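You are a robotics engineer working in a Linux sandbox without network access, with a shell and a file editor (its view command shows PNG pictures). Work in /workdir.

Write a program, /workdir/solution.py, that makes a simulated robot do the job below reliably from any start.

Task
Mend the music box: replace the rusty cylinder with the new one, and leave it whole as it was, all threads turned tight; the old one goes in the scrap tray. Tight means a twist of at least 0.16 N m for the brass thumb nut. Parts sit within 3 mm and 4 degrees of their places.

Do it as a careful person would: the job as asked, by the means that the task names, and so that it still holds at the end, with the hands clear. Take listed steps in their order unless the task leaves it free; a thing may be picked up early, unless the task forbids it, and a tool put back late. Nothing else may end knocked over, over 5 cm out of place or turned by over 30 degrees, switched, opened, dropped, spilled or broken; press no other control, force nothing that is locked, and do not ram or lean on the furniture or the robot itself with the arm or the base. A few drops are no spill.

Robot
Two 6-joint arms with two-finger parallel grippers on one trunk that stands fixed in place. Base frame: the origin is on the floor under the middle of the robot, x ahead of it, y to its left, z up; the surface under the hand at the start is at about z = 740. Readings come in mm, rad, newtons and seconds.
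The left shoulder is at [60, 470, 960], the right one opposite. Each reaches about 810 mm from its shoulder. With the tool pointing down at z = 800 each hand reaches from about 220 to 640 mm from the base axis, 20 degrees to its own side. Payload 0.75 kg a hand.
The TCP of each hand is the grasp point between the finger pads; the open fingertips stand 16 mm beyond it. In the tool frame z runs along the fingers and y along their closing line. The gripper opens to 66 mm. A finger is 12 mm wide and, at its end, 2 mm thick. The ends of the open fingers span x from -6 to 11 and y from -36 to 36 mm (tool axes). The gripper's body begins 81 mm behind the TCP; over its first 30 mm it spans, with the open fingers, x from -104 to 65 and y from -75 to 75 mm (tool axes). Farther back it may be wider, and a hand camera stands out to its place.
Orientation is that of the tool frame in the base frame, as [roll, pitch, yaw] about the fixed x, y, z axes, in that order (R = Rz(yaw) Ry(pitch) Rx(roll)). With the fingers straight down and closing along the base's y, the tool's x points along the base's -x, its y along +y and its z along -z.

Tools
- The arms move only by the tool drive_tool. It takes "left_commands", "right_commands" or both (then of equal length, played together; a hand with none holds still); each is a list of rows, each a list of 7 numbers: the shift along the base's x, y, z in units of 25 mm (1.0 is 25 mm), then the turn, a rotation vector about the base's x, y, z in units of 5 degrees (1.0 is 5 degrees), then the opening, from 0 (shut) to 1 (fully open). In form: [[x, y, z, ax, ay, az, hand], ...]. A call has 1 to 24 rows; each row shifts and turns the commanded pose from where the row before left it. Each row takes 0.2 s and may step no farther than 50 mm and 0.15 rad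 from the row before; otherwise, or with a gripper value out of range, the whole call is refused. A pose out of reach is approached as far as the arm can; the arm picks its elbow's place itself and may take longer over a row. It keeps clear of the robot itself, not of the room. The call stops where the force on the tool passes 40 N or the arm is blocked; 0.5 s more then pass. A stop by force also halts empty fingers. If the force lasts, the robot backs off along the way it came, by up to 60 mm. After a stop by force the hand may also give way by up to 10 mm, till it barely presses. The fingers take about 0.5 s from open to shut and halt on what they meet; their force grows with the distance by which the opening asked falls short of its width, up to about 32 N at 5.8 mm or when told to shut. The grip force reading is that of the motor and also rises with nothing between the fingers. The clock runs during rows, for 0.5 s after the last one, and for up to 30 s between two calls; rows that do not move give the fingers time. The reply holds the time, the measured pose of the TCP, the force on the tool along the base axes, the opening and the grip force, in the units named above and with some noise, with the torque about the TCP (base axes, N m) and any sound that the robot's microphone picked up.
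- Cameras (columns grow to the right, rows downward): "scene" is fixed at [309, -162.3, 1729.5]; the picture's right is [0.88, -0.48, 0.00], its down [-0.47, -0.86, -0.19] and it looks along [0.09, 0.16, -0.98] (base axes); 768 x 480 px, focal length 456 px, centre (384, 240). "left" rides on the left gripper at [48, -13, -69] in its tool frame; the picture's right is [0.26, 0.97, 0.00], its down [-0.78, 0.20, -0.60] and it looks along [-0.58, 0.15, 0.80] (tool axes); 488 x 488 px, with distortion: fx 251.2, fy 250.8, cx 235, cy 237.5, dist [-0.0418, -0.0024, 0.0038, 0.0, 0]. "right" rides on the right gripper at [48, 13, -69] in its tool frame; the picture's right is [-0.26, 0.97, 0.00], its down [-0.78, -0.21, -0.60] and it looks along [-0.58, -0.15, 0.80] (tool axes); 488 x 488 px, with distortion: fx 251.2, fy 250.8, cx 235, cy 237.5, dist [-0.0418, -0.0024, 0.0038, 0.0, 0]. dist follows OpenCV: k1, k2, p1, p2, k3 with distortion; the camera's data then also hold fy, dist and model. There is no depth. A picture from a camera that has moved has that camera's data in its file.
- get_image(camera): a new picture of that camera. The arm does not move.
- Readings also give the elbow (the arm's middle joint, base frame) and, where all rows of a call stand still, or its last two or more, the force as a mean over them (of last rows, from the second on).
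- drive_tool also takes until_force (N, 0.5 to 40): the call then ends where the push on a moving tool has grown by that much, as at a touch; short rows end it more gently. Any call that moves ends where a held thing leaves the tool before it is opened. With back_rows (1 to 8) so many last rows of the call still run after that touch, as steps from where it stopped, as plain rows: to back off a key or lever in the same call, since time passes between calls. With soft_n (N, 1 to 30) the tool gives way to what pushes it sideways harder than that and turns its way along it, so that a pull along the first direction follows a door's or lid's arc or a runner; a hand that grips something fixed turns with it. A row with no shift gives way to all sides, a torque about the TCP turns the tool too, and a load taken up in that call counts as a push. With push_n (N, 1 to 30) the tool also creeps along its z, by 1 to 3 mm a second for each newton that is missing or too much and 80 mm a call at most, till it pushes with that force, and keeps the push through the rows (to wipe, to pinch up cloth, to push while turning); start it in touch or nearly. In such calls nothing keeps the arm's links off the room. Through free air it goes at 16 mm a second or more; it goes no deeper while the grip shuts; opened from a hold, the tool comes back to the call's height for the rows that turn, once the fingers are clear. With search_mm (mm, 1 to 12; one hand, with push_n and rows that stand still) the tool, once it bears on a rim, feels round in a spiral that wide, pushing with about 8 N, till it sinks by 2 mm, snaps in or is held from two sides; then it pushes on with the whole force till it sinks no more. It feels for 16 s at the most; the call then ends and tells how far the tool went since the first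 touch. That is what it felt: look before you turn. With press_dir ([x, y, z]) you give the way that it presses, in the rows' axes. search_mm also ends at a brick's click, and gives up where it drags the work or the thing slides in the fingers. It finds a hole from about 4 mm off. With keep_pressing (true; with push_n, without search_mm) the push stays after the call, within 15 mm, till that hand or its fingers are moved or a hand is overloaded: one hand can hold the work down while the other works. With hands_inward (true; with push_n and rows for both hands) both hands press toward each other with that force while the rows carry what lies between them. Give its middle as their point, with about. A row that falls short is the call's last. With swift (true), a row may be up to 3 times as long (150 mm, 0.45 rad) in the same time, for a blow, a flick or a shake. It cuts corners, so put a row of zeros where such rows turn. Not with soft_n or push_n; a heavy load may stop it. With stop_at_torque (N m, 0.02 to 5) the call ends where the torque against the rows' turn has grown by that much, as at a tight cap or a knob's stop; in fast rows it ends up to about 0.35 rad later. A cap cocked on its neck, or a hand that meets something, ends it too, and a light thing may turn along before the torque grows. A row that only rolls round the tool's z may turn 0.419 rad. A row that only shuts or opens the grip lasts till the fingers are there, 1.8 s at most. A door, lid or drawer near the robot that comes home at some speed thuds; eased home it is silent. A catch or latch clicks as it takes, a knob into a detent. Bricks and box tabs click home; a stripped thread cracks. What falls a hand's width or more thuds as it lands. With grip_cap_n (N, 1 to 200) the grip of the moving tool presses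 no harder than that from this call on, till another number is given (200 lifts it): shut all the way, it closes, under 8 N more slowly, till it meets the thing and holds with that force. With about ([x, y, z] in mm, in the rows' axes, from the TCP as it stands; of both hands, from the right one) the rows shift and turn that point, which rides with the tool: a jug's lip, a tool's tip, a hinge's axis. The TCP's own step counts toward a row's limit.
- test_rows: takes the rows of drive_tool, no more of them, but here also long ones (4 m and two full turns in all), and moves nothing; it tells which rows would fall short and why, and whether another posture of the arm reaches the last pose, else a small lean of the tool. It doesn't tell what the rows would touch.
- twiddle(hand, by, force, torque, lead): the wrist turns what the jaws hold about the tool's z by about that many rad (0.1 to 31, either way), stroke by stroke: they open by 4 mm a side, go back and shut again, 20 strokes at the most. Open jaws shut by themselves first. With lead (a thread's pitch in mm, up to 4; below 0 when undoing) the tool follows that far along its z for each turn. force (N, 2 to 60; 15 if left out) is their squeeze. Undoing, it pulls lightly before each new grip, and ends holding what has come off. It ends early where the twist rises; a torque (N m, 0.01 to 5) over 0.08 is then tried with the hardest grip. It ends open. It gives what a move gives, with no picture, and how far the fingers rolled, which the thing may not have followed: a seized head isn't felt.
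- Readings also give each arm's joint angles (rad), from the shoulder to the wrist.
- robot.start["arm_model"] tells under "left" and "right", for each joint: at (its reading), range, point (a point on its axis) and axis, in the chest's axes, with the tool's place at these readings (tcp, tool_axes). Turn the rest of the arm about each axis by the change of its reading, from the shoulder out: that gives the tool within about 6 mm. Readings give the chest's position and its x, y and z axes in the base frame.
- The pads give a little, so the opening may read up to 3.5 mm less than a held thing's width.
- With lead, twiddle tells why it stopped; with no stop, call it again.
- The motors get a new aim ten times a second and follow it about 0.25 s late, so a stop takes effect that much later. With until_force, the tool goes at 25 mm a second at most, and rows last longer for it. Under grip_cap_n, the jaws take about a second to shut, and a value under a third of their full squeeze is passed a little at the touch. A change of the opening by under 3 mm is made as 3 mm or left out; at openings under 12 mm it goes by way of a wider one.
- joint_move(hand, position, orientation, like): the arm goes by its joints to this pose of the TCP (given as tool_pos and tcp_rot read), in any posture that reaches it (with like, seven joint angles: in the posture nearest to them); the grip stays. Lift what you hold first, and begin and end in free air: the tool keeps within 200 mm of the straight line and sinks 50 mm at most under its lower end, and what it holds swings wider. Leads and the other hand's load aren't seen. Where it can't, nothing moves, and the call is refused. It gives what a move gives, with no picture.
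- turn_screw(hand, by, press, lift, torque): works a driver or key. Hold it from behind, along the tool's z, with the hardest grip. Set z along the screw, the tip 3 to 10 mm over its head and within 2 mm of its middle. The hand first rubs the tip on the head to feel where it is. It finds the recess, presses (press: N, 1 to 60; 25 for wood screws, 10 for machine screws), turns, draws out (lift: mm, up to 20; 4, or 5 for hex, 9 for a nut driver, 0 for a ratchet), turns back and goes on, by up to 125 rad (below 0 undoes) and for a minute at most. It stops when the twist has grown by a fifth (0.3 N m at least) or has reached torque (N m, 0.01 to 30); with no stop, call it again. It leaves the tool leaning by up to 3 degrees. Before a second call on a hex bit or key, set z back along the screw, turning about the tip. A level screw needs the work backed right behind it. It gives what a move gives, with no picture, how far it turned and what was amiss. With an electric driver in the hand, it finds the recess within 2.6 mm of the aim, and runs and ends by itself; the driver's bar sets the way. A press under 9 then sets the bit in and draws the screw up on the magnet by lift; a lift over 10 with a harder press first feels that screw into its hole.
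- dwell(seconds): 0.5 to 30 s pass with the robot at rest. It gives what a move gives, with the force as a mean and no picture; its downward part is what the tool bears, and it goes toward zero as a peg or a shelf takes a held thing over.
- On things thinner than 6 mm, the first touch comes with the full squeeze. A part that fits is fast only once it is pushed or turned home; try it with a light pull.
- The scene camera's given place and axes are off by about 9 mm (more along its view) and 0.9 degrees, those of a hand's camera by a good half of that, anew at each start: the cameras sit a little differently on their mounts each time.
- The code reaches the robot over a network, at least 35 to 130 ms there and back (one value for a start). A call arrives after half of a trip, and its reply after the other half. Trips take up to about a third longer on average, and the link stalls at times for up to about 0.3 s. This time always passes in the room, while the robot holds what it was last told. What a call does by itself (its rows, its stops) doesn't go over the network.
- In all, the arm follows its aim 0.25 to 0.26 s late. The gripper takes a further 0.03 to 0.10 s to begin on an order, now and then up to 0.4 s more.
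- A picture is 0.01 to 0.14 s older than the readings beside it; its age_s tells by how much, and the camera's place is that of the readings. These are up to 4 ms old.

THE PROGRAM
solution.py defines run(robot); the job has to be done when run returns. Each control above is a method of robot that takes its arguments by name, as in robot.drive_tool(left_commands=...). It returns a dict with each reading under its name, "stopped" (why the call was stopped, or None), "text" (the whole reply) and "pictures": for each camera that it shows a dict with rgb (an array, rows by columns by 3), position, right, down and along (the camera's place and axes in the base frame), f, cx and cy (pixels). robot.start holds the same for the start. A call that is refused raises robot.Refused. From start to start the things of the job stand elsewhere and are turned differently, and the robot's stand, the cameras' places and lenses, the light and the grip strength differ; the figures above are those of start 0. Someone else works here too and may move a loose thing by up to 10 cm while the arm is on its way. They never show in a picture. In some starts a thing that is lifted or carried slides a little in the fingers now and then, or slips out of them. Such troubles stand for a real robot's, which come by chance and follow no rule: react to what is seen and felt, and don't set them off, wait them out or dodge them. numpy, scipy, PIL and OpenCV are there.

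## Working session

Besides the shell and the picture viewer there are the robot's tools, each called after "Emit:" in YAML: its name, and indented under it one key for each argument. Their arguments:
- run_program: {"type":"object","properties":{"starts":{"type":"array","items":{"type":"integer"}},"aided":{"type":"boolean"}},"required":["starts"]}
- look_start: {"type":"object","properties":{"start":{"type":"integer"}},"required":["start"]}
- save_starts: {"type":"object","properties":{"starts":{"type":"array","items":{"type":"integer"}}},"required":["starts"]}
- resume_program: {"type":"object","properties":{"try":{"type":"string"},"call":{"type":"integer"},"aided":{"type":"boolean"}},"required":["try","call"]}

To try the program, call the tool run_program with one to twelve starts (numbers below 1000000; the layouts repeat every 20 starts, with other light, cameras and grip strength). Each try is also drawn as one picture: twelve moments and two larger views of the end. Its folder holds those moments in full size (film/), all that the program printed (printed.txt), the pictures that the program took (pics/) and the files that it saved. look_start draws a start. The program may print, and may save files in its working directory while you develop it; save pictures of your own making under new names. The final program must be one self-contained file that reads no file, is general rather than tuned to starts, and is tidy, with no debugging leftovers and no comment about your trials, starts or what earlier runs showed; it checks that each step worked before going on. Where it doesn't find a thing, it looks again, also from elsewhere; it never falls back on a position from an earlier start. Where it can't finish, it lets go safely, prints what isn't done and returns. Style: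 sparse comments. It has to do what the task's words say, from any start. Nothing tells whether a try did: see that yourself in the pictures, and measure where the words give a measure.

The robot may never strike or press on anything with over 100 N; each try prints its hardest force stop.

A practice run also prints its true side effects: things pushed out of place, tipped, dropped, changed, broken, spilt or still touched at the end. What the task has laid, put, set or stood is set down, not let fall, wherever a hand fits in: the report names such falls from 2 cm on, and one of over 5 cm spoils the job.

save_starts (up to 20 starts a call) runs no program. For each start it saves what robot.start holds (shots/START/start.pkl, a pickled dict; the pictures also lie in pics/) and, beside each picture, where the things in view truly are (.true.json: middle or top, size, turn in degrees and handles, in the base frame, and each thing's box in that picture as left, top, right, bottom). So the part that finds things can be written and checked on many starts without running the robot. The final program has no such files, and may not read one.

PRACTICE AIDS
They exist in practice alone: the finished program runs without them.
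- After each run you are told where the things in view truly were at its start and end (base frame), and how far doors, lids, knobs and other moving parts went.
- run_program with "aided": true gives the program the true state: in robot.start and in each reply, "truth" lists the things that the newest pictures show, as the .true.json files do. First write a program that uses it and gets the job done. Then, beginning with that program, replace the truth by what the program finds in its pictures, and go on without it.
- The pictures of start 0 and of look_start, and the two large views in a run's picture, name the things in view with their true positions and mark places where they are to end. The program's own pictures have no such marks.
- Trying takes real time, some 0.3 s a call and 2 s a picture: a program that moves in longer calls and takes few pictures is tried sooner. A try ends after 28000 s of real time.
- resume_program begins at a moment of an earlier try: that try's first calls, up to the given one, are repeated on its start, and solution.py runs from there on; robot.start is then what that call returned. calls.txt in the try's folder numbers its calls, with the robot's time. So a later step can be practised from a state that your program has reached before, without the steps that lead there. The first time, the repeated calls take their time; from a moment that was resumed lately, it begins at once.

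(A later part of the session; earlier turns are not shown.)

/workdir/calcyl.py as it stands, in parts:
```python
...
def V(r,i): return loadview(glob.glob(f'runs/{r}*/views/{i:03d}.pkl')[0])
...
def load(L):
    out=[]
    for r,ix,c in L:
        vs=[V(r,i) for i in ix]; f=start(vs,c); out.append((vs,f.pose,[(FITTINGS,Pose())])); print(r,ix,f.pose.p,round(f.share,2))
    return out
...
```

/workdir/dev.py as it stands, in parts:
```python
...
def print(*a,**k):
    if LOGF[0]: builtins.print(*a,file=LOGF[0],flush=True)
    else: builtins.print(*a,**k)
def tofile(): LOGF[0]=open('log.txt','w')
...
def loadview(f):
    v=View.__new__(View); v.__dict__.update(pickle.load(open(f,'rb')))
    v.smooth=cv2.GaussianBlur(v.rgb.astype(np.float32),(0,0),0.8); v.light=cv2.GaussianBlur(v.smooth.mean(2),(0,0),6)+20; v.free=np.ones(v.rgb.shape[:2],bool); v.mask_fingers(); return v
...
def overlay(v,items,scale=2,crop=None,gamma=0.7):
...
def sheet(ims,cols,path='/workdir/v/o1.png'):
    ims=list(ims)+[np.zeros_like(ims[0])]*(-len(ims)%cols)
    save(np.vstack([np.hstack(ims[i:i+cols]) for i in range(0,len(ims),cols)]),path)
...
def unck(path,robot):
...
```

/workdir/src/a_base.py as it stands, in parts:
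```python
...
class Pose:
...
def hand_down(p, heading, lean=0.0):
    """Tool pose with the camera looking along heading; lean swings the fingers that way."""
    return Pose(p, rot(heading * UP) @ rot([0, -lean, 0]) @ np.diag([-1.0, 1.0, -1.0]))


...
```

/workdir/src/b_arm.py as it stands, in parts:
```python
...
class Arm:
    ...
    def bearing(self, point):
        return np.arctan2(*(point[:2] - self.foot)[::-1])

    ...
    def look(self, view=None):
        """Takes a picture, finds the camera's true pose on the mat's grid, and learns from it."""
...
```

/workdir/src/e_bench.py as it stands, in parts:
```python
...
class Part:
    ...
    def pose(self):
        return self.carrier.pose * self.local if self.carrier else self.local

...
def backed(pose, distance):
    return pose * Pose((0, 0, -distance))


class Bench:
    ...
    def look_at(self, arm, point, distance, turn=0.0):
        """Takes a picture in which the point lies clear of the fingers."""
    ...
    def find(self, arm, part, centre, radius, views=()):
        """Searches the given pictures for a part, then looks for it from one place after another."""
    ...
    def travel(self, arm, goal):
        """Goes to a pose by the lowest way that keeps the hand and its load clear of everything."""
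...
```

```bash
cd /workdir; awk '/checkpoint on0/,0' runs/030_start206/log.txt | grep -v "s5.0" | cut -c1-130 | head -24;  awk '/checkpoint on0/,0' runs/030_start206/log.txt | grep "s5.0" | awk '{print $2,$7,$9}' | sort -k2 -r | head -5; tail -32 runs/030_start205/log.txt | head -8 | cut -c1-150; python3 - <<'E'
from calcyl import *
ims=[]
for r,i in (('206',88),('206',89),('206',90),('206',91),('205',68),('205',69),('208',32),('206',28)):
    v=V('030_start'+r,i); im=cv2.resize((255*(v.rgb/255.)**.75).astype(np.uint8),None,fx=.75,fy=.75,interpolation=cv2.INTER_AREA); cv2.putText(im,f'{r} {i}',(2,12),0,.45,(255,255,0)); ims.append(im)
sheet(ims,4)
E
```

```text
== checkpoint on0 call 719 t 836.2
 > pick l thumb nut 
 > reach_for l thumb nut  
 > travel l [ 58.5 308.  835.5]
  c720 t838 l n7 p   58.1  308.5  885.2 tilt 0.4 q5  2.65 op 66.0 F  -3.6   2.3  -0.7 Tz  0.05 
  c721 t839 l n2 p   56.9  307.0  834.9 tilt 0.3 q5  2.65 op 66.0 F   1.6  -0.3   1.7 Tz -0.03 
  look v88 grid 4088 0.98 [ 0.25  0.17  0.16 -0.06 -0.02  0.01]
   fit v88 thumb nu s4.0 share 0.50 n 169 d   0.4  -0.1   0.0 |   0.0   0.0   0.0
  c723 t841 l n5 p   59.6  309.5  801.1 tilt 0.1 q5  2.65 op 36.0 F   0.9  -0.2   2.0 Tz  0.01 
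  look v89 grid 3888 0.95 [-0.12  0.3   0.01 -0.12  0.05  0.05]
   fit v89 thumb nu s2.0 share 0.09 n 172 d  -2.9  -1.2   0.0 |   0.0   0.0   0.0
   fit v89 thumb nu s14.0 share 0.06 n 170 d  -9.4  -1.3   0.0 |   0.0   0.0   0.0
 > find l thumb nut  
 > travel l [ 43.8 326.6 947.1]
  c725 t843 l n7 p   61.2  310.0  946.0 tilt 0.2 q5  2.66 op 66.0 F   1.3  -0.5  -2.1 Tz  0.01 
  c726 t849 l n24 p   40.5  326.0  947.6 tilt 6.7 q5  0.00 op 66.0 F   3.6  -1.4  -1.1 Tz  0.00 
  c727 t850 l n1 p   44.4  325.4  947.4 tilt 5.5 q5  0.00 op 66.0 F   4.4  -2.7   0.7 Tz -0.01 
  look v90 grid 1969 0.98 [-0.12 -0.55  0.1   0.08 -0.07  0.01]
 > travel l [ 68.9 251.3 947.1]
  c729 t851 l n5 p   69.1  250.8  948.7 tilt 5.4 q5  0.42 op 66.0 F  -5.0   2.9   0.3 Tz -0.01 
  look v91 grid 2475 0.98 [ 0.46 -0.2   0.37  0.03 -0.01 -0.03]
 > travel l [ 78.6 399.6 947.1]
  c731 t854 l n7 p   80.0  399.4  945.1 tilt 5.9 q5 -0.39 op 66.0 F   4.5  -2.3   0.9 Tz  0.01 
  look v92 grid 2041 0.98 [0.46 0.   0.31 0.03 0.06 0.05]
v94 0.56 10
v93 0.51 6
v90 0.39 181
v92 0.34 352
v91 0.34 352
  c517 t633 l n10 p   53.7  176.7  857.6 tilt 0.4 q5  2.67 op 0.0 F  -0.1   0.4  -1.9 Tz -0.03 stopped in row 7 (left hand): the held thing left the t
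Traceback (most recent call last):
  File "/workdir/dev.py", line 115, in play
    try: r=step()
           ~~~~^^
  File "/workdir/dev.py", line 110, in <lambda>
    ('bridge',j.take_bridge_off),('scrap',j.scrap_old),('new',j.fit_new),('bridge2',j.fit_bridge),('on0',lambda:j.screw_on(*N[0])),('on1',lambda:j.scr
                                                                                                                ~~~~~~~~~~^^^^^^^
```

View /workdir/v/o1.png

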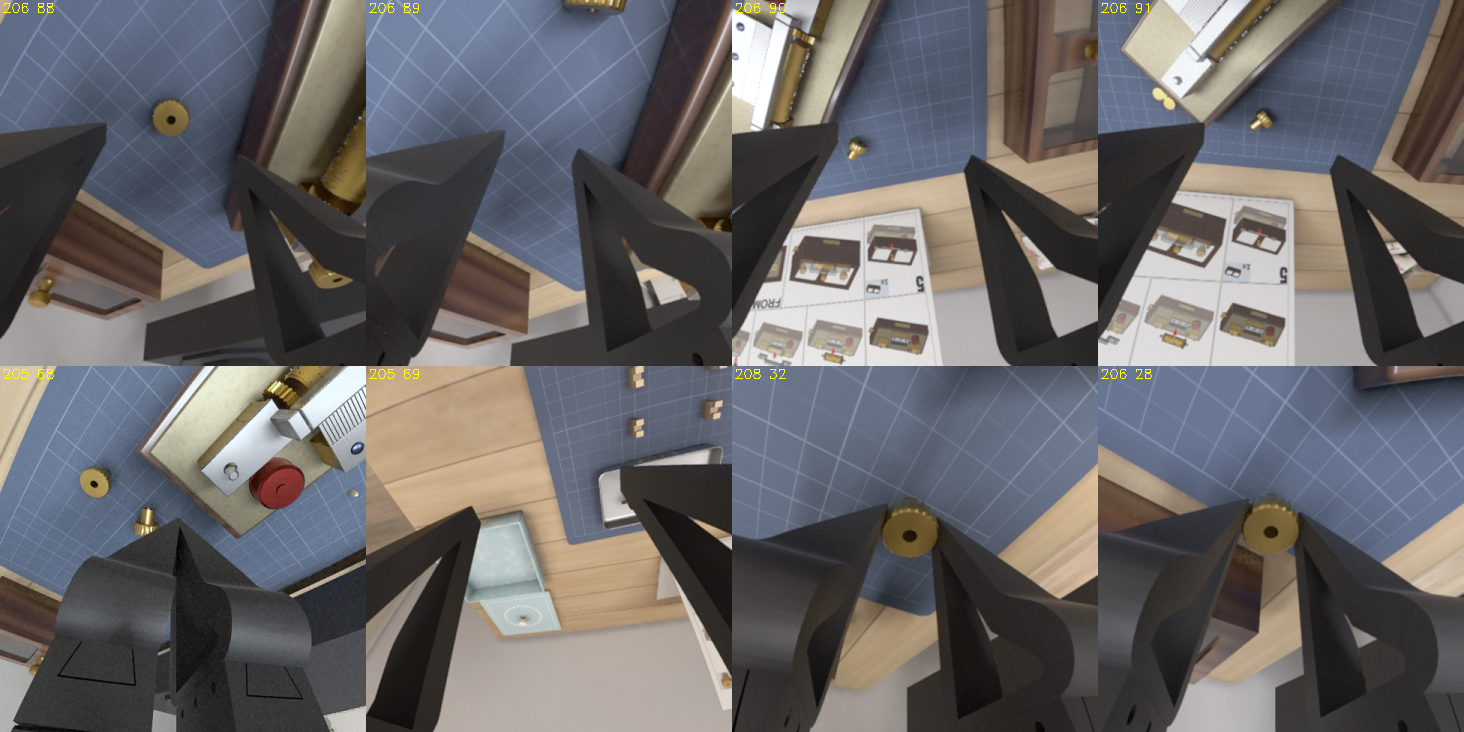

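```bash
cd /workdir
cat > solution.py <<'E'
import sys; sys.path.insert(0,'/workdir')
from dev import *
def run(robot):
    tofile(); j=unck('030_start205/ck_fail.pkl',robot); a=j.arm
    c=j.cell.base(np.array([389.,316,757])); print(c, j.nuts[0].pose.p, j.nuts[1].pose.p)
    j.nuts[0].set(Pose((*c[:2],746)))
    for d,t in ((260,0),(170,0),(170,1.2),(170,-1.2),(170,2.3),(170,-2.3)):
        j.look_at(a,c,d,t)
    for h,l in ((0,.5),(1.5,.4),(-1.5,.4)):
        try:
            j.travel(a,backed(hand_down(c,a.bearing(c)+h,l),70)); a.look()
        except Failed as e: print(e)
E
```

```text
(no output)
```

Emit:
resume_program:
  try: "030_start205"
  call: 517
  aided: true

```text
start 205: the program ran to its end; ended at 691 s after 26 calls; force stops 0; side effects: none; picture: runs/031_start205/film.png
truly, at the start (base frame, mm): walnut music box case middle [395.0, 128.0, 788.0], turned -85.0 degrees; new cylinder middle [319.0, -145.0, 760.0], turned 133.0 degrees; steel bridge middle [406.0, 139.0, 830.0], turned -85.0 degrees; glazed cover middle [394.0, 138.0, 832.0], turned -85.0 degrees; brass thumb nut middle [400.0, 221.0, 836.0], turned -85.0 degrees; brass thumb nut middle [413.0, 58.0, 836.0], turned -85.0 degrees; rusty cylinder middle [406.0, 139.0, 815.0], turned -85.0 degrees; scrap tray top [449.0, -162.0, 750.0], turned -88.0 degrees; blue craft board middle [353.0, 96.0, 755.0], turned -88.0 degrees; scrap tray middle [449.0, -162.0, 759.0], turned -88.0 degrees; music box leaflet middle [692.0, 96.0, 873.0], turned -86.0 degrees
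truly, at the end (base frame, mm): walnut music box case middle [394.0, 129.0, 788.0], turned -85.0 degrees; new cylinder middle [406.0, 139.0, 815.0], turned -85.0 degrees; steel bridge middle [406.0, 140.0, 830.0], turned -85.0 degrees; glazed cover middle [351.0, 610.0, 787.0], turned 6.0 degrees; brass thumb nut middle [389.0, 316.0, 757.0], turned -159.0 degrees; brass thumb nut middle [450.0, 314.0, 759.0], turned 179.0 degrees; rusty cylinder middle [457.0, -161.0, 764.0], turned 93.0 degrees; scrap tray top [450.0, -162.0, 750.0], turned -88.0 degrees; blue craft board middle [353.0, 96.0, 755.0], turned -88.0 degrees; scrap tray middle [450.0, -162.0, 759.0], turned -88.0 degrees; keepsake box middle [545.0, -500.0, 764.0], turned -90.0 degrees; music box leaflet middle [692.0, 96.0, 873.0], turned -86.0 degrees
```

```bash
cd /workdir; head -1 runs/031_start205/log.txt; ls runs/031_start205/views; python3 - <<'E'
from calcyl import *
j=pickle.load(open('runs/030_start205/ck_fail.pkl','rb'))[2]; c=j.cell.base(np.array([389.,316,757]))
fs=sorted(glob.glob('runs/031*/views/*.pkl'))
sheet([overlay(loadview(f),[],4,(c,170)) for f in fs[:8]],4)
E
```

```text
[ 48.21 235.55 757.  ] [ 54.61 175.01 828.59] [106.24 224.39 746.  ]
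068.pkl
069.pkl
070.pkl
071.pkl
072.pkl
073.pkl
074.pkl
075.pkl
076.pkl
```

View /workdir/v/o1.png

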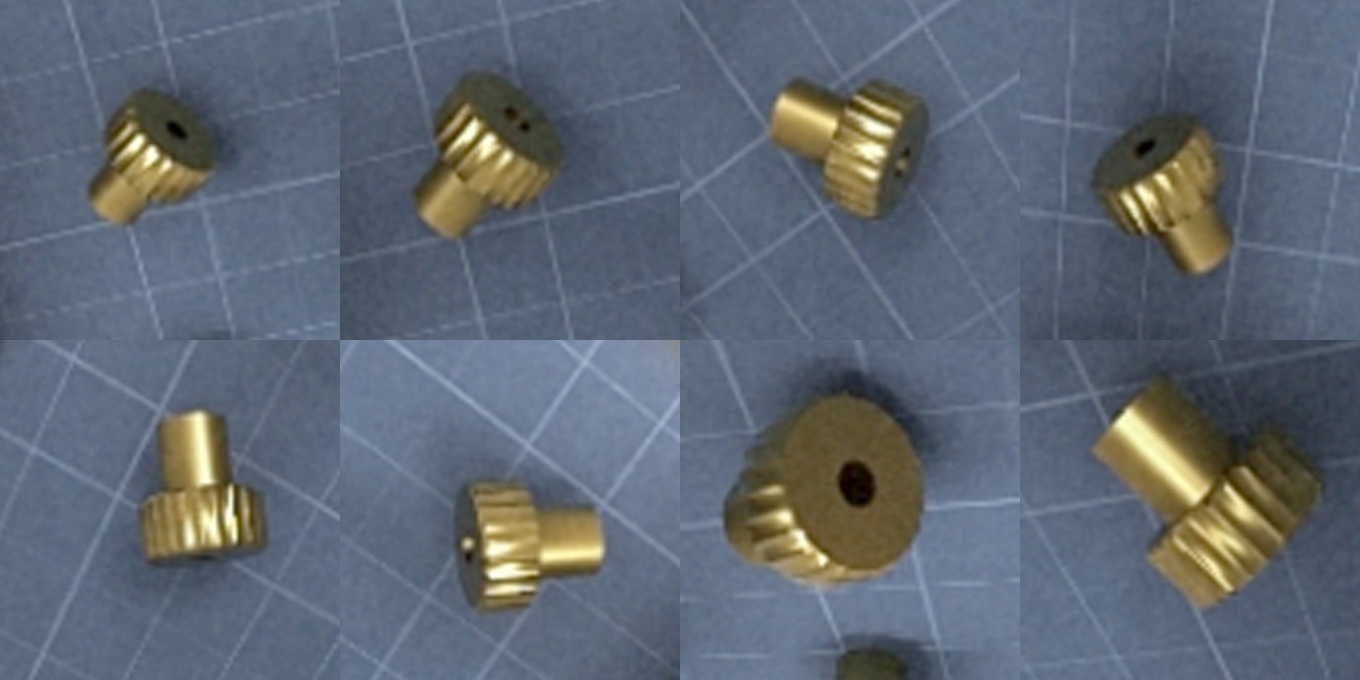

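```bash
cd /workdir && wc -l src/*.py dev.py && cat src/a_base.py src/b_arm.py
```

```text
  258 src/a_base.py
  382 src/b_arm.py
  255 src/c_sight.py
   71 src/d_parts.py
  376 src/e_bench.py
  265 src/f_job.py
  122 dev.py
 1729 total
import functools
import itertools

import cv2
import numpy as np
from scipy.spatial import ConvexHull, cKDTree
from scipy.spatial.transform import Rotation

TABLE_Z, MAT_Z = 740.0, 746.0
MAT_CENTRE = np.array([0.0, 10.0, MAT_Z])
MAT_HALF = np.array([180.0, 430.0])
PITCH = 20.0
FULL_OPEN = 66.0
JOINTS = [0, 1, 3, 4, 5, 6]
UP = np.array([0.0, 0.0, 1.0])
FINGER = [(-2, 0, 16), (9, 0, 16), (-2, 3, 16), (9, 3, 16), (-10, 0, -20), (11, 0, -5), (12.5, 10, -5),
          (-12, 4, -50), (18, 3, -50), (18, 32, -45), (-12, 32, -45)]
KNUCKLE = list(itertools.product((-12, 19), (4, 60), (-33, -57))) + [(25, 4, -45), (25, 60, -45)]


class Failed(Exception):
    """A step could not be done."""


def rot(v):
    return cv2.Rodrigues(np.asarray(v, float))[0]


def rotvec(R):
    return Rotation.from_matrix(R).as_rotvec()


def unit(v):
    v = np.asarray(v, float)
    return v / np.maximum(np.linalg.norm(v, axis=-1, keepdims=True), 1e-12)


def wrap(a, period=2 * np.pi):
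    return (a + period / 2) % period - period / 2


def nearest_rotation(M):
    u, _, vt = np.linalg.svd(np.asarray(M, float))
    return u @ vt


class Pose:
    def __init__(self, p=(0, 0, 0), R=None):
        self.p = np.array(p, float)
        self.R = np.eye(3) if R is None else np.array(R, float)

    def __mul__(self, other):
        return Pose(self(other.p), self.R @ other.R)

    def __call__(self, points):
        return np.asarray(points, float) @ self.R.T + self.p

    def inv(self):
        return Pose(-self.p @ self.R, self.R.T)

    def moved(self, d):
        """Shifted by d[:3] and turned about its origin by d[3:], in the outer axes."""
        return Pose(self.p + d[:3], rot(d[3:]) @ self.R if len(d) > 3 else self.R)

    def raised(self, dz):
        return Pose(self.p + dz * UP, self.R)

    def minus(self, other):
        return np.r_[self.p - other.p, rotvec(self.R @ other.R.T)]

    @property
    def yaw(self):
        return np.arctan2(self.R[1, 0], self.R[0, 0])

    @property
    def tilt(self):
        return np.arccos(np.clip(self.R[2, 2], -1, 1))


def flat(x, y, z, yaw=0.0):
    return Pose((x, y, z), rot(yaw * UP))


def hand_down(p, heading, lean=0.0):
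    """Tool pose with the camera looking along heading; lean swings the fingers that way."""
    return Pose(p, rot(heading * UP) @ rot([0, -lean, 0]) @ np.diag([-1.0, 1.0, -1.0]))


def off_mat(points):
    """How far points lie outside the board's border; below zero on the board."""
    return (np.abs(np.asarray(points)[..., :2] - MAT_CENTRE[:2]) - MAT_HALF).max(-1)


def ground(point):
    return TABLE_Z if off_mat(point) > 0 else MAT_Z


def finger_corners(opening):
    return [(np.array(part, float) + [0, opening / 2, 0]) * [1, side, 1]
            for side in (1, -1) for part in (FINGER, KNUCKLE)]


class View:
    """A picture with its lens and the camera's pose."""

    def __init__(self, picture):
        self.rgb = np.asarray(picture['rgb'], np.uint8)
        self.f = np.array([picture['f'], picture.get('fy', picture['f'])], float)
        self.c = np.array([picture['cx'], picture['cy']], float)
        self.dist = np.array(picture.get('dist', np.zeros(5)), float)
        axes = np.array([picture['right'], picture['down'], picture['along']], float).T
        self.given = self.pose = Pose(picture['position'], nearest_rotation(axes))
        self.smooth = cv2.GaussianBlur(self.rgb.astype(np.float32), (0, 0), 0.8)
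        self.light = cv2.GaussianBlur(self.smooth.mean(2), (0, 0), 6) + 20
        self.free = np.ones(self.rgb.shape[:2], bool)
        self.tool, self.opening = None, FULL_OPEN

    def mask_fingers(self):
        mask = np.zeros(self.free.shape, np.uint8)
        for corners in finger_corners(self.opening):
            uv = self.project(self.tool((corners[:, None] + corners).reshape(-1, 3) / 2))
            cv2.fillConvexPoly(mask, cv2.convexHull(uv.astype(np.int32)), 1)
        self.free = cv2.dilate(mask, np.ones((7, 7), np.uint8)) == 0

    def project(self, points):
        q = (np.asarray(points, float) - self.pose.p) @ self.pose.R
        xy = q[..., :2] / np.maximum(q[..., 2:], 1e-3)
        x, y = xy[..., 0], xy[..., 1]
        r2 = np.minimum(x * x + y * y, 4.0)
        k1, k2, p1, p2, k3 = self.dist
        g = 1 + r2 * (k1 + r2 * (k2 + r2 * k3))
        u = x * g + 2 * p1 * x * y + p2 * (r2 + 2 * x * x)
        v = y * g + p1 * (r2 + 2 * y * y) + 2 * p2 * x * y
        return np.clip(np.stack([u, v], -1) * self.f + self.c, -1e4, 1e4)

    def rays(self, uv):
        """Rays through pixels, in the camera's axes."""
        uv = np.asarray(uv, float)
        K = np.array([[self.f[0], 0, self.c[0]], [0, self.f[1], self.c[1]], [0, 0, 1]])
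        n = cv2.undistortPointsIter(uv.reshape(-1, 1, 2), K, self.dist, None, None, (3, 20, 1e-8))
        return np.concatenate([n.reshape(uv.shape), np.ones(uv.shape[:-1] + (1,))], -1)

    def on_level(self, uv, z):
        d = self.rays(uv) @ self.pose.R.T
        return self.pose.p + d * ((z - self.pose.p[2]) / np.minimum(d[..., 2], -1e-3))[..., None]

    def contains(self, uv, margin=3):
        return np.all((uv >= margin) & (uv < np.array(self.free.shape[::-1]) - margin), axis=-1)

    def sees(self, uv):
        h, w = self.free.shape
        return self.contains(uv) & self.free[np.clip(uv[..., 1], 0, h - 1).astype(int),
                                             np.clip(uv[..., 0], 0, w - 1).astype(int)]

    def sample(self, uv, image=None):
        image = self.smooth if image is None else image
        m = uv.reshape(-1, uv.shape[-2], 2).astype(np.float32)
        out = cv2.remap(image, m[..., 0], m[..., 1], cv2.INTER_LINEAR, borderMode=cv2.BORDER_REPLICATE)
        return out.reshape(uv.shape[:-1] + image.shape[2:])


def is_blue(c):
    r, g, b = c[..., 0], c[..., 1], c[..., 2]
    return (b > 1.2 * r + 2) & (b > 1.12 * g) & (g > 0.98 * r) & (b > 25)


def grid_points(view):
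    """Points on the mat's printed lines: rays and normals of the planes through the lines."""
    f = view.rgb.astype(np.float32)
    g = cv2.GaussianBlur(np.log(f[..., :2].mean(2) + 12), (0, 0), 1.3)
    gx, gy = cv2.Sobel(g, -1, 1, 0) / 8, cv2.Sobel(g, -1, 0, 1) / 8
    xx, yy, xy = cv2.Sobel(g, -1, 2, 0) / 4, cv2.Sobel(g, -1, 0, 2) / 4, cv2.Sobel(g, -1, 1, 1) / 4
    root = np.hypot((xx - yy) / 2, xy)
    across, along = root - (xx + yy) / 2, np.abs((xx + yy) / 2 + root)
    angle = 0.5 * np.arctan2(-2 * xy, yy - xx)
    nx, ny = np.cos(angle), np.sin(angle)
    t = (gx * nx + gy * ny) / np.maximum(across, 1e-9)
    blue = is_blue(cv2.GaussianBlur(f, (0, 0), 1.5)) & view.free
    blue = cv2.erode(blue.astype(np.uint8), np.ones((5, 5), np.uint8), borderValue=0) > 0
    if blue.sum() < 500:
        return np.zeros((0, 3)), np.zeros((0, 3))
    ok = blue & (across > 3 * np.median(along[blue])) & (along < 0.6 * across)
    ok &= (np.abs(t * nx) <= 0.55) & (np.abs(t * ny) <= 0.55)
    field = np.dstack([np.cos(2 * angle), np.sin(2 * angle), np.ones_like(g)]) * (ok * across)[..., None]
    field = cv2.GaussianBlur(field, (0, 0), 2.5)
    ok &= np.hypot(field[..., 0], field[..., 1]) > 0.75 * field[..., 2]
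    _, labels, stats, _ = cv2.connectedComponentsWithStats(ok.astype(np.uint8))
    v, u = np.nonzero(ok & (stats[labels, 4] >= 5))
    if len(u) < 10:
        return np.zeros((0, 3)), np.zeros((0, 3))
    a = 0.5 * np.arctan2(field[v, u, 1], field[v, u, 0])
    uv = np.c_[u + (t * nx)[v, u], v + (t * ny)[v, u]]
    rays = view.rays(uv)
    return rays, unit(np.cross(rays, view.rays(uv + np.c_[-np.sin(a), np.cos(a)])))


def search_grid(rays, normals, guess):
    """Coarse camera pose from the lines' directions and spacing, nearest to the guess."""
    R = guess.R
    keep = unit(rays @ R.T)[:, 2] < -0.35
    rays, normals = rays[keep], normals[keep]
    rows = np.arange(len(rays))
    for scale in (0.2, 0.15, 0.1, 0.07, 0.05, 0.04, 0.04, 0.04):
        N = normals @ R.T
        k = (np.abs(N[:, 1]) < np.abs(N[:, 0])).astype(int)
        e, J = N[rows, k], np.cross(N, np.eye(3)[k])
        w = 1 / (1 + (e / scale) ** 2) ** 2
        R = rot(-np.linalg.solve(J.T @ (J * w[:, None]) + np.eye(3), J.T @ (w * e))) @ R
    D = unit(rays @ R.T)
    slope, w = D[rows, 1 - k] / -D[:, 2], D[:, 2] ** 4 * (np.abs(e) < 0.12)
    heights = guess.p[2] - MAT_Z + np.arange(-35, 35, 0.5)
    Z = np.array([np.exp(2j * np.pi * heights[:, None] * slope[k != j] / PITCH) @ w[k != j] for j in (0, 1)])
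    i = np.abs(Z).sum(0).argmax()
    xy = guess.p[:2] + wrap(-np.angle(Z[:, i]) * PITCH / (2 * np.pi) - guess.p[:2], PITCH)
    return Pose((*xy, heights[i] + MAT_Z), R)


def fit_grid(rays, normals, pose, prior, prior_info, focal):
    """Refines a camera pose on the grid; gives it with its information and the inliers."""
    N = normals @ pose.R.T
    keep = (unit(rays @ pose.R.T)[:, 2] < -0.3) & (np.abs(N[:, :2]).min(1) < 0.15)
    rays, k = rays[keep], (np.abs(N[keep, 1]) > np.abs(N[keep, 0])).astype(int)
    if len(rays) < 60:
        return pose, np.zeros((6, 6)), 0, 0.0
    rows = np.arange(len(rays))
    for scale in (6, 4, 3, 2, 1.5, 1, 0.7, 0.5, 0.5, 0.5):
        D, h = rays @ pose.R.T, pose.p[2] - MAT_Z
        line = np.round((pose.p[k] - h * D[rows, k] / D[:, 2]) / PITCH) * PITCH
        N = np.zeros((len(rays), 3))
        N[rows, k], N[:, 2] = h, line - pose.p[k]
        gain = focal / np.linalg.norm((N @ pose.R)[:, :2], axis=1)
        e = (N * D).sum(1) * gain
        J = np.c_[np.zeros((len(rays), 2)), D[rows, k], np.cross(D, N)]
        J[rows, k] = -D[:, 2]
        J *= gain[:, None]
        spacing = -PITCH * D[:, 2] * gain
        w = 0.25 * (spacing > 6) / (1 + (e / np.clip(spacing / 6, 0.3, scale)) ** 2) ** 2
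        info, pull = J.T @ (J * w[:, None]), J.T @ (w * e)
        pose = pose.moved(-np.linalg.solve(info + prior_info, pull + prior_info @ pose.minus(prior)))
    inliers = np.abs(e) < 0.8
    return pose.moved(-np.linalg.solve(info + 0.02 * prior_info, pull)), info, inliers.sum(), inliers.mean()


def mat_offset(view):
    """Whole grid steps by which to shift a view so that the board's border fits, and how much of it shows."""
    steps = PITCH * np.array(list(itertools.product(range(-10, 11), range(-18, 19), [0])))
    counts = np.zeros((2, len(steps)))
    for axis, side in itertools.product((0, 1), (-1, 1)):
        out, half = side * np.eye(3)[axis], MAT_HALF[1 - axis]
        border = (MAT_CENTRE + out * MAT_HALF[axis]
                  + np.arange(15 - half, half - 10, 10)[:, None] * np.eye(3)[1 - axis]) - steps[:, None]
        uv = [view.project(border + gap * out) for gap in (-6, 7)]
        inner, outer = [view.sample(a) + 1 for a in uv]
        redder = outer[..., 0] / outer[..., 2] > np.maximum(1.6 * inner[..., 0] / inner[..., 2], 1.05)
        steep = unit(border - view.pose.p)[..., 2] < -0.45
        counts[axis] += (view.sees(uv[0]) & view.sees(uv[1]) & steep & is_blue(inner) & redder).sum(1)
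    best = np.sqrt(counts).sum(0).argmax()
    return steps[best], 10 * counts[:, best].min()
CAMERA_MOUNT = {
    'left': Pose((47.5, -12.8, -70.0), nearest_rotation(
        [[0.255, -0.776, -0.577], [0.967, 0.205, 0.152], [0.0, -0.596, 0.803]])),
    'right': Pose((47.5, 12.8, -69.2), nearest_rotation(
        [[-0.256, -0.776, -0.576], [0.967, -0.205, -0.154], [0.001, -0.596, 0.803]])),
}
# Errors of an arm: joint zeros, foot, camera mount, sag, and a remainder that depends on the posture.
ERROR_SD = np.r_[0.015, 0.01, 0.01, 0.06, 0.03, 0.04, 8, 8, 4, 0.004, 0.006, 0.02,
                 5, 5, 5, 0.007, 0.007, 0.007, 0.005, 0.005, 0.5, 0.5, 0.4, 0.0015, 0.0015, 0.001]
FRICTION_BAND = np.array([3.2, 12.0, 9.0, 2.0, 3.5, 3.0]) * 1e-3
DROOP = np.array([0, -14.0, -8.0, 0, 0, 0]) * 1e-3
LEAST_STEP = np.array([1.0, 3.0, 3.0, 1.5, 1.5, 1.5]) * 1e-3
# Outlines of an open finger's end: the tip's edge, the pad's front edge, the back.
FINGER_FAR = [((0, 0, 15.25), (7.5, 0, 15.25)), ((-2.45, 0, 13), (-9.7, 0, -20)), ((8.4, 2.5, 13), (12.1, 10, -5))]
FINGER_NEAR = [((0, 0, 14.45), (7.5, 0, 14.1)), ((-1.6, 0, 13), (-4.15, 0, -20)), ((8.6, 2.5, 13), (12.35, 10, -5))]


class Arm:
    def __init__(self, cell, name):
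        self.cell, self.name = cell, name
        start = cell.reading
        model = start['arm_model'][name]
        chest = Pose(start['chest position'], nearest_rotation(np.array(start['chest axes']).T))
        self.zero = np.array(model['at'])[JOINTS]
        self.limits = np.array(model['range'])[JOINTS]
        self.points = chest(np.array(model['point'])[JOINTS])
        self.axes = unit(np.array(model['axis'])[JOINTS]) @ chest.R.T
        self.home = chest * Pose(model['tcp'], nearest_rotation(np.array(model['tool_axes']).T))
        self.errors, self.cov = np.zeros(26), np.diag(ERROR_SD ** 2)
        self.q = self.zero.copy()
        self.bias = np.zeros(6)
        self.read()
        self.q_seen, self.slack = self.q.copy(), np.zeros(6)
        self.grip = 1.0
        self.aim_R = np.diag([-1.0, 1, -1])

    def get(self, what):
        return self.cell.reading[f'{self.name}_{what}']

    @property
    def opening(self):
        return float(self.get('opening'))

    @property
    def force(self):
        return self.cell.base.R @ self.get('force')

    def read(self):
        self.read_pose = Pose(self.get('tool_pos'), Rotation.from_euler('xyz', self.get('tcp_rot')).as_matrix())
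        self.q = self.solve(self.read_pose.moved(self.bias), np.array(self.get('joint angles'))[JOINTS], self.chain)

    def chain(self, q):
        """Nominal tool pose in the base frame, and its Jacobian."""
        link, axes, points = Pose(), [], []
        for axis, point, angle in zip(self.axes, self.points, q - self.zero):
            axes.append(link.R @ axis)
            points.append(link(point))
            R = rot(axis * angle)
            link = link * Pose(point - R @ point, R)
        tool, axes = link * self.home, np.array(axes)
        return tool, np.vstack([np.cross(axes, tool.p - np.array(points)).T, axes.T])

    def true_chain(self, q, errors=None):
        """True tool pose in the mat's frame, and its Jacobian."""
        x = self.errors if errors is None else errors
        lever = self.chain(q)[1][2] / 400
        tool, J = self.chain(q + x[:6] + np.r_[0, x[18:20] * lever[1:3], 0, 0, 0])
        foot = Pose(self.points[1])
        frame = self.cell.base * foot.moved(x[6:12]) * foot.inv()
        return (frame * tool).moved(x[20:]), np.vstack([frame.R @ J[:3], frame.R @ J[3:]])

    def mount(self, errors=None):
        return CAMERA_MOUNT[self.name].moved((self.errors if errors is None else errors)[12:18])

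    @property
    def pose(self):
        return self.true_chain(self.q)[0]

    @property
    def foot(self):
        return self.cell.base(self.points[1] + self.errors[6:9])[:2]

    def stretch(self, pose):
        """How far the wrist is from the shoulder with the tool at this pose."""
< truncated lines 352-355 >
...   return np.arctan2(*(point[:2] - self.foot)[::-1])

    def solve(self, pose, q, chain):
        q = q.copy()
        for _ in range(40):
            tool, J = chain(q)
            e = pose.minus(tool)
            if np.abs(e * [1, 1, 1, 200, 200, 200]).max() < 0.005:
                break
            W = np.array([1, 1, 1, 200, 200, 200])[:, None] * J
            step = np.linalg.solve(W.T @ W + 20 * np.eye(6), W.T @ (e * [1, 1, 1, 200, 200, 200]))
            q += step / max(1.0, np.abs(step).max() / 0.4)
            q[2] = max(q[2], 0.1)
        return q

    def joints_for(self, pose):
        """Joint readings that bring the true tool to this pose, or None if out of reach."""
        if self.stretch(pose) > 600:
            return None
        turn = (-1 if self.name == 'left' else 1) * wrap(self.bearing(pose.p) - self.cell.base.yaw)
        seed = np.array([turn, 0.5, 1.5, 0.0, 1.1, turn])
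        tool, J = self.true_chain(seed)
        seed[5] += wrap(pose.yaw - tool.yaw) * np.sign(J[5, 5])
        q = self.solve(pose, seed, self.true_chain)
        q[5] = wrap(q[5])
        miss = pose.minus(self.true_chain(q)[0])
        inside = np.all(q > self.limits[:, 0] + 0.06) and np.all(q < self.limits[:, 1] - 0.06)
        return q if inside and q[2] > 0.4 and np.linalg.norm(miss[:3]) < 0.5 else None

    def call(self, method, **arguments):
        self.cell.reading = getattr(self.cell.robot, method)(**arguments)
        self.read()
        return self.cell.reading

    def drive(self, rows, **options):
        for row in rows:
            self.aim_R = rot(np.radians(5) * np.array(row[3:])) @ self.aim_R
        rows = [[float(v) for v in row] + [float(self.grip)] for row in rows]
        return self.call('drive_tool', **{f'{self.name}_commands': rows}, **options)

    def rest(self, rows=2, **options):
        return self.drive(np.zeros((rows, 6)), **options)

    def follow(self, path, loaded=False, **options):
        """Plays commanded poses (base frame); tells why it stopped, if it did.

        A joint trails its command by its friction, so the command is known from the joint and its slack."""
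        before, q_aim = self.q.copy(), self.q + DROOP + self.slack
        aim = self.chain(q_aim)[0]
        path = split_steps(aim, path)
        for i in range(0, len(path), 24):
            part, last = path[i:i + 24], self.q.copy()
            rows = [b.minus(a) / np.r_[[25.0] * 3, [np.radians(5)] * 3] for a, b in zip([aim] + part, part)]
            stopped = self.drive(rows, **options)['stopped']
            if stopped:
                self.slack = np.zeros(6)
                return stopped
            aim = part[-1]
        lag = self.solve(aim, self.q, self.chain) - self.q - DROOP
        moved = self.q - (last if len(path) % 24 > 3 else before)
        self.slack = lag if loaded else np.where(np.abs(moved) > 2 * LEAST_STEP, FRICTION_BAND * np.sign(moved),
                                                 np.clip(lag, -FRICTION_BAND, FRICTION_BAND))
        return None

    def nudge(self, d):
        """Shifts and turns the command by d, on top of whatever it leads the tool by."""
        aim, step = self.q + DROOP + self.slack, self.solve(self.pose.moved(d), self.q, self.true_chain) - self.q
        n = int(np.linalg.norm(d[:3]) / 6) + 1
        return self.follow([self.chain(aim + step * (i + 1) / n)[0] for i in range(n)], loaded=True)

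    def relax(self):
        """Takes the command back to where the tool is, so that it presses on nothing."""
        self.follow([self.chain(self.q + DROOP)[0]], loaded=True)

    def steer(self, goal, step=25.0, turn=0.13, **options):
        """Goes straight to these joint readings, leading each joint by its friction."""
        change = goal - self.q
        lead = DROOP + FRICTION_BAND * np.sign(change) * (np.abs(change) > LEAST_STEP / 2)
        a, b = self.chain(self.q)[0], self.chain(goal)[0]
        sweep = np.linalg.norm(b.minus(a)[3:]) if abs(change[5]) < 2 else np.abs(change[[0, 4, 5]]).sum()
        n = int(np.ceil(max(np.linalg.norm(b.p - a.p) / step, sweep / turn, 1)))
        pace = np.r_[0.4, np.ones(n - 1), 0.5, 0.15] if n > 2 else np.ones(n)
        path = []
        for t in np.cumsum(pace) / pace.sum():
            between = self.q + t * change
            q = self.solve(Pose(a.p + t * (b.p - a.p), self.chain(between)[0].R), between, self.chain)
            path.append(self.chain(q + lead)[0])
        return self.follow(path, **options)

    def move(self, pose, **options):
        goal = self.joints_for(pose)
        if goal is None:
            raise Failed(f'the {self.name} hand cannot reach {np.round(pose.p)}')
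        return self.steer(goal, **options)

    def roll(self, angle, step=0.4, **options):
        """Turns the tool about its own axis, counterclockwise as seen from behind it."""
        n = int(np.ceil(abs(angle) / step))
        row = np.r_[0, 0, 0, -self.aim_R[:, 2] * angle / n / np.radians(5)]
        for i in range(0, n, 24):
            stopped = self.drive([row] * min(n - i, 24), **options)['stopped']
            if stopped:
                self.slack = np.zeros(6)
                return stopped
        self.slack[5] = FRICTION_BAND[5] * np.sign(angle)
        return None

    def set_grip(self, width, **options):
        self.grip = float(np.clip(width / FULL_OPEN, 0, 1))
        self.rest(1, **options)

    def absorb(self, H, residual, noise):
        gain = self.cov @ H.T @ np.linalg.inv(H @ self.cov @ H.T + noise)
        self.errors += gain @ residual
        self.cov -= gain @ H @ self.cov
        self.cov = (self.cov + self.cov.T) / 2

    def camera(self, q, errors=None):
        return self.true_chain(q, errors)[0] * self.mount(errors)

    def camera_slopes(self, q):
        pose = self.camera(q)
        return np.array([self.camera(q, self.errors + 1e-3 * s).minus(pose) for s in np.diag(ERROR_SD)]).T / (
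            1e-3 * ERROR_SD)

    def snap(self):
        view = View(self.cell.robot.get_image(camera=self.name)['pictures'][self.name])
        tool = view.given * CAMERA_MOUNT[self.name].inv()
        view.q = self.solve(tool, self.q, self.chain)
        view.tool, view.opening = tool * CAMERA_MOUNT[self.name] * self.mount().inv(), self.opening
        view.mask_fingers()
        self.bias += 0.3 * (tool.minus(self.read_pose) - self.bias)
        self.q = view.q.copy()
        return view

    def forget(self, q):
        """Lets the part of the errors that depends on the posture fade, as the arm has moved."""
        keep = np.exp(-np.linalg.norm(q - self.q_seen) / 0.6 - 0.03)
        fade = np.r_[np.ones(20), np.full(6, keep)]
        self.errors *= fade
        self.cov = self.cov * np.outer(fade, fade) + np.diag((1 - fade ** 2) * ERROR_SD ** 2)
        self.cov[[6, 7, 11], [6, 7, 11]] += np.array([0.05, 0.05, 1e-4]) ** 2
        self.q_seen = q

    def learn(self, view, measured, info):
        noise = np.linalg.inv(info + 1e-9 * np.eye(6)) + np.diag([0.1, 0.1, 0.1, 4e-4, 4e-4, 4e-4]) ** 2
        errors, cov = self.errors.copy(), self.cov.copy()
        for _ in range(2):
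            H = self.camera_slopes(view.q)
            residual = measured.minus(self.camera(view.q)) + H @ (self.errors - errors)
            self.errors, self.cov = errors.copy(), cov.copy()
            self.absorb(H, residual, noise)

    def look(self, view=None):
        """Takes a picture, finds the camera's true pose on the mat's grid, and learns from it."""
        view = view or self.snap()
        self.forget(view.q)
        guess, H = self.camera(view.q), self.camera_slopes(view.q)
        spread = H @ self.cov @ H.T + np.diag([1.5, 1.5, 1.5, 0.005, 0.005, 0.005]) ** 2
        rays, normals = grid_points(view)
        fit = (guess, None, 0, 0.0)
        if len(rays) > 100:
            fit = fit_grid(rays, normals, guess, guess, np.linalg.inv(spread), view.f[0])
            if fit[3] < 0.8 and len(rays) > 500:
                coarse = search_grid(rays, normals, guess)
                other = fit_grid(rays, normals, coarse, guess, np.linalg.inv(spread) / 25, view.f[0])
                fit = max(fit, other, key=lambda item: item[2])
        measured, info, count, share = fit
        view.on_grid = count > 100 and share > 0.7
        view.stat = (count, share, measured.minus(guess))
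        if view.on_grid:
            jump = measured.minus(guess)
            if jump @ np.linalg.solve(H @ self.cov @ H.T + np.linalg.inv(info + 1e-9 * np.eye(6)), jump) > 40:
                self.cov[20:, 20:] += np.diag(jump ** 2)
            self.learn(view, measured, info)
        view.tool = self.true_chain(view.q)[0]
        view.pose = view.tool * self.mount()
        self.view = view
        return view

    def calibrate_mount(self, view, image, least):
        """Finds where the camera sits on the hand from the outlines of the open fingers."""
        grey = np.log(image.mean(2) + 25)
        points, owners = [], []
        for side in (1, -1):
            lines = FINGER_NEAR if (side < 0) == (self.name == 'left') else FINGER_FAR
            for (a, b), n in zip(lines, (8, 24, 20)):
                points.append((np.linspace(a, b, n) + [0, self.opening / 2, 0]) * [1, side, 1])
                owners.append([3, side * (self.opening / 2 + 2), 4])

        def outline(shift):
            view.pose = self.mount().moved(shift)
            uv = [view.project(p) for p in points]
            normals = [unit((a[-1] - a[0])[::-1] * [-1, 1]) for a in uv]
            normals = [n * np.sign(n @ (a.mean(0) - view.project(o))) for n, a, o in zip(normals, uv, owners)]
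            return np.vstack(uv), np.vstack([np.tile(n, (len(a), 1)) for n, a in zip(normals, uv)])

        world_pose = view.pose
        normals, shift = outline(np.zeros(3))[1][::3], np.zeros(3)
        for size, blur in ((2.0, 5), (0.5, 2)):
            shifts = shift + size * np.array(list(itertools.product(range(-11, 12), repeat=3)))
            uv = view.project(np.vstack(points)[::3] - shifts[:, None])
            contrast = view.sample(uv + blur * normals, grey) - view.sample(uv - blur * normals, grey)
            shift = shifts[np.clip(contrast, -0.3, 0.3).mean(1).argmax()]
        shift, prior = np.r_[shift, 0, 0, 0], np.diag([0, 0, 0, 1, 1, 1] / ERROR_SD[12:18] ** 2) + 0.01 * np.eye(6)
        for reach in (5, 4, 3, 2, 2):
            uv, normals = outline(shift)
            J = np.stack([((outline(shift + d * 1e-3)[0] - uv) * normals).sum(1) * 1e3 for d in np.eye(6)], -1)
            steps = np.arange(-reach, reach + 0.01, 0.25)
            profile = view.sample(uv[:, None] + steps[:, None] * normals[:, None], image).mean(2)
            slope = cv2.GaussianBlur(np.gradient(profile, axis=1), (9, 1), 2)
            e = steps[slope.argmax(1)]
            w = (slope.max(1) > 1) / (1 + (e / (0.3 * reach)) ** 2) ** 2
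            info = J.T @ (J * w[:, None])
            shift = shift + np.linalg.solve(info + prior, J.T @ (w * e) - prior @ shift)
        view.pose = world_pose
        good = (np.abs(e) < 0.8) & (slope.max(1) > 1)
        self.mount_stat = (self.mount().p + shift[:3], good.mean(), np.degrees(shift[3:]), e)
        if good.mean() < least or min(good[:52].mean(), good[52:].mean()) < 0.4:
            return False
        self.absorb(np.eye(26)[12:18], shift, np.linalg.inv(info / 4 + 1e-3 * prior) + np.diag([0.3, 0.25, 0.4, 0, 0, 0]) ** 2)
        return True


def split_steps(start, path):
    out = []
    for pose in path:
        d = pose.minus(start)
        n = int(np.ceil(max(np.linalg.norm(d[:3]) / 48, np.linalg.norm(d[3:]) / 0.145, 1)))
        out += [start.moved(d * (i + 1) / n) for i in range(n)]
        start = pose
    return out


class Cell:
    """The robot with its two arms, located on the mat. The mat's grid is the world frame."""

    def __init__(self, robot):
        self.robot, self.reading = robot, robot.start
        self.base = Pose((-400, -40, 0))
        self.arms = self.left, self.right = Arm(self, 'left'), Arm(self, 'right')

    def locate(self):
        """Looks at the board with each hand to place the robot on it, and calibrates the hand cameras."""
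        views = []
        for arm, side in ((self.left, 1), (self.right, -1)):
            brightest, placed = View(self.robot.start['pictures'][arm.name]).smooth, []
            for n, (x, y, z) in enumerate(((280, 340, 1030), (300, 230, 1040), (260, 400, 1060), (330, 170, 1000),
                                           (330, 300, 980))):
                arm.move(self.base * hand_down((x, side * y + 40, z), 0, -0.2))
                arm.rest()
                view = arm.snap()
                brightest = np.maximum(brightest, view.smooth)
                placed += [view] if self.place(arm, view) else []
                if n and placed and arm.calibrate_mount(view, brightest, 0.9 - 0.1 * n):
                    break
            else:
                raise Failed(f'the {arm.name} hand does not find the craft board')
            if arm is self.left:
                self.base = self.base.moved(np.r_[(placed[0].pose.p - arm.camera(placed[0].q).p)[:2], 0])
            for view in placed:
                arm.forget(view.q)
                arm.learn(view, view.pose, view.info)
                view.tool = view.pose * arm.mount().inv()
            views += placed
        return views

    def place(self, arm, view):
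        """Finds a camera's pose from the board's grid and border alone."""
        rays, normals = grid_points(view)
        if len(rays) < 500:
            return False
        guess = arm.camera(view.q)
        view.pose, view.info, _, share = fit_grid(
            rays, normals, search_grid(rays, normals, guess), guess, np.eye(6) * 1e-3, view.f[0])
        shift, border = mat_offset(view)
        view.pose = view.pose.moved(shift)
        return share > 0.8 and border > 50 and (arm is self.left or np.abs(view.pose.p - guess.p).max() < 70)

    def follow_board(self, arm, view, moved):
        """Finds how much of a hand's move the board has made with it. Gives the robot's shift in the board's frame."""
        guess = arm.camera(view.q)
        rays, normals = grid_points(view)
        loose = np.diag(1 / np.array([8, 8, 1.5, 0.005, 0.005, 0.03]) ** 2)
        trail = -moved * np.linspace(0, 1, int(np.linalg.norm(moved) / 4) + 2)[:, None]
        fits = [fit_grid(rays, normals, guess.moved(d), guess.moved(d), loose, view.f[0]) for d in trail[::2]]
        jumps = [fit[0].minus(guess) for fit in fits if fit[2] > 200 and fit[3] > 0.8]
        jump = min(jumps, key=lambda d: np.linalg.norm(d[:3] - trail, axis=1).min() + np.linalg.norm(d) / 10,
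                   default=np.zeros(6))
        print('   board', deg(jump))
        if np.linalg.norm(jump[:2]) < 1.5 and abs(jump[5]) < 0.006:
            return Pose()
        shift = guess.moved(jump * (1, 1, 0, 0, 0, 1)) * guess.inv()
        self.base = shift * self.base
        return shift
```

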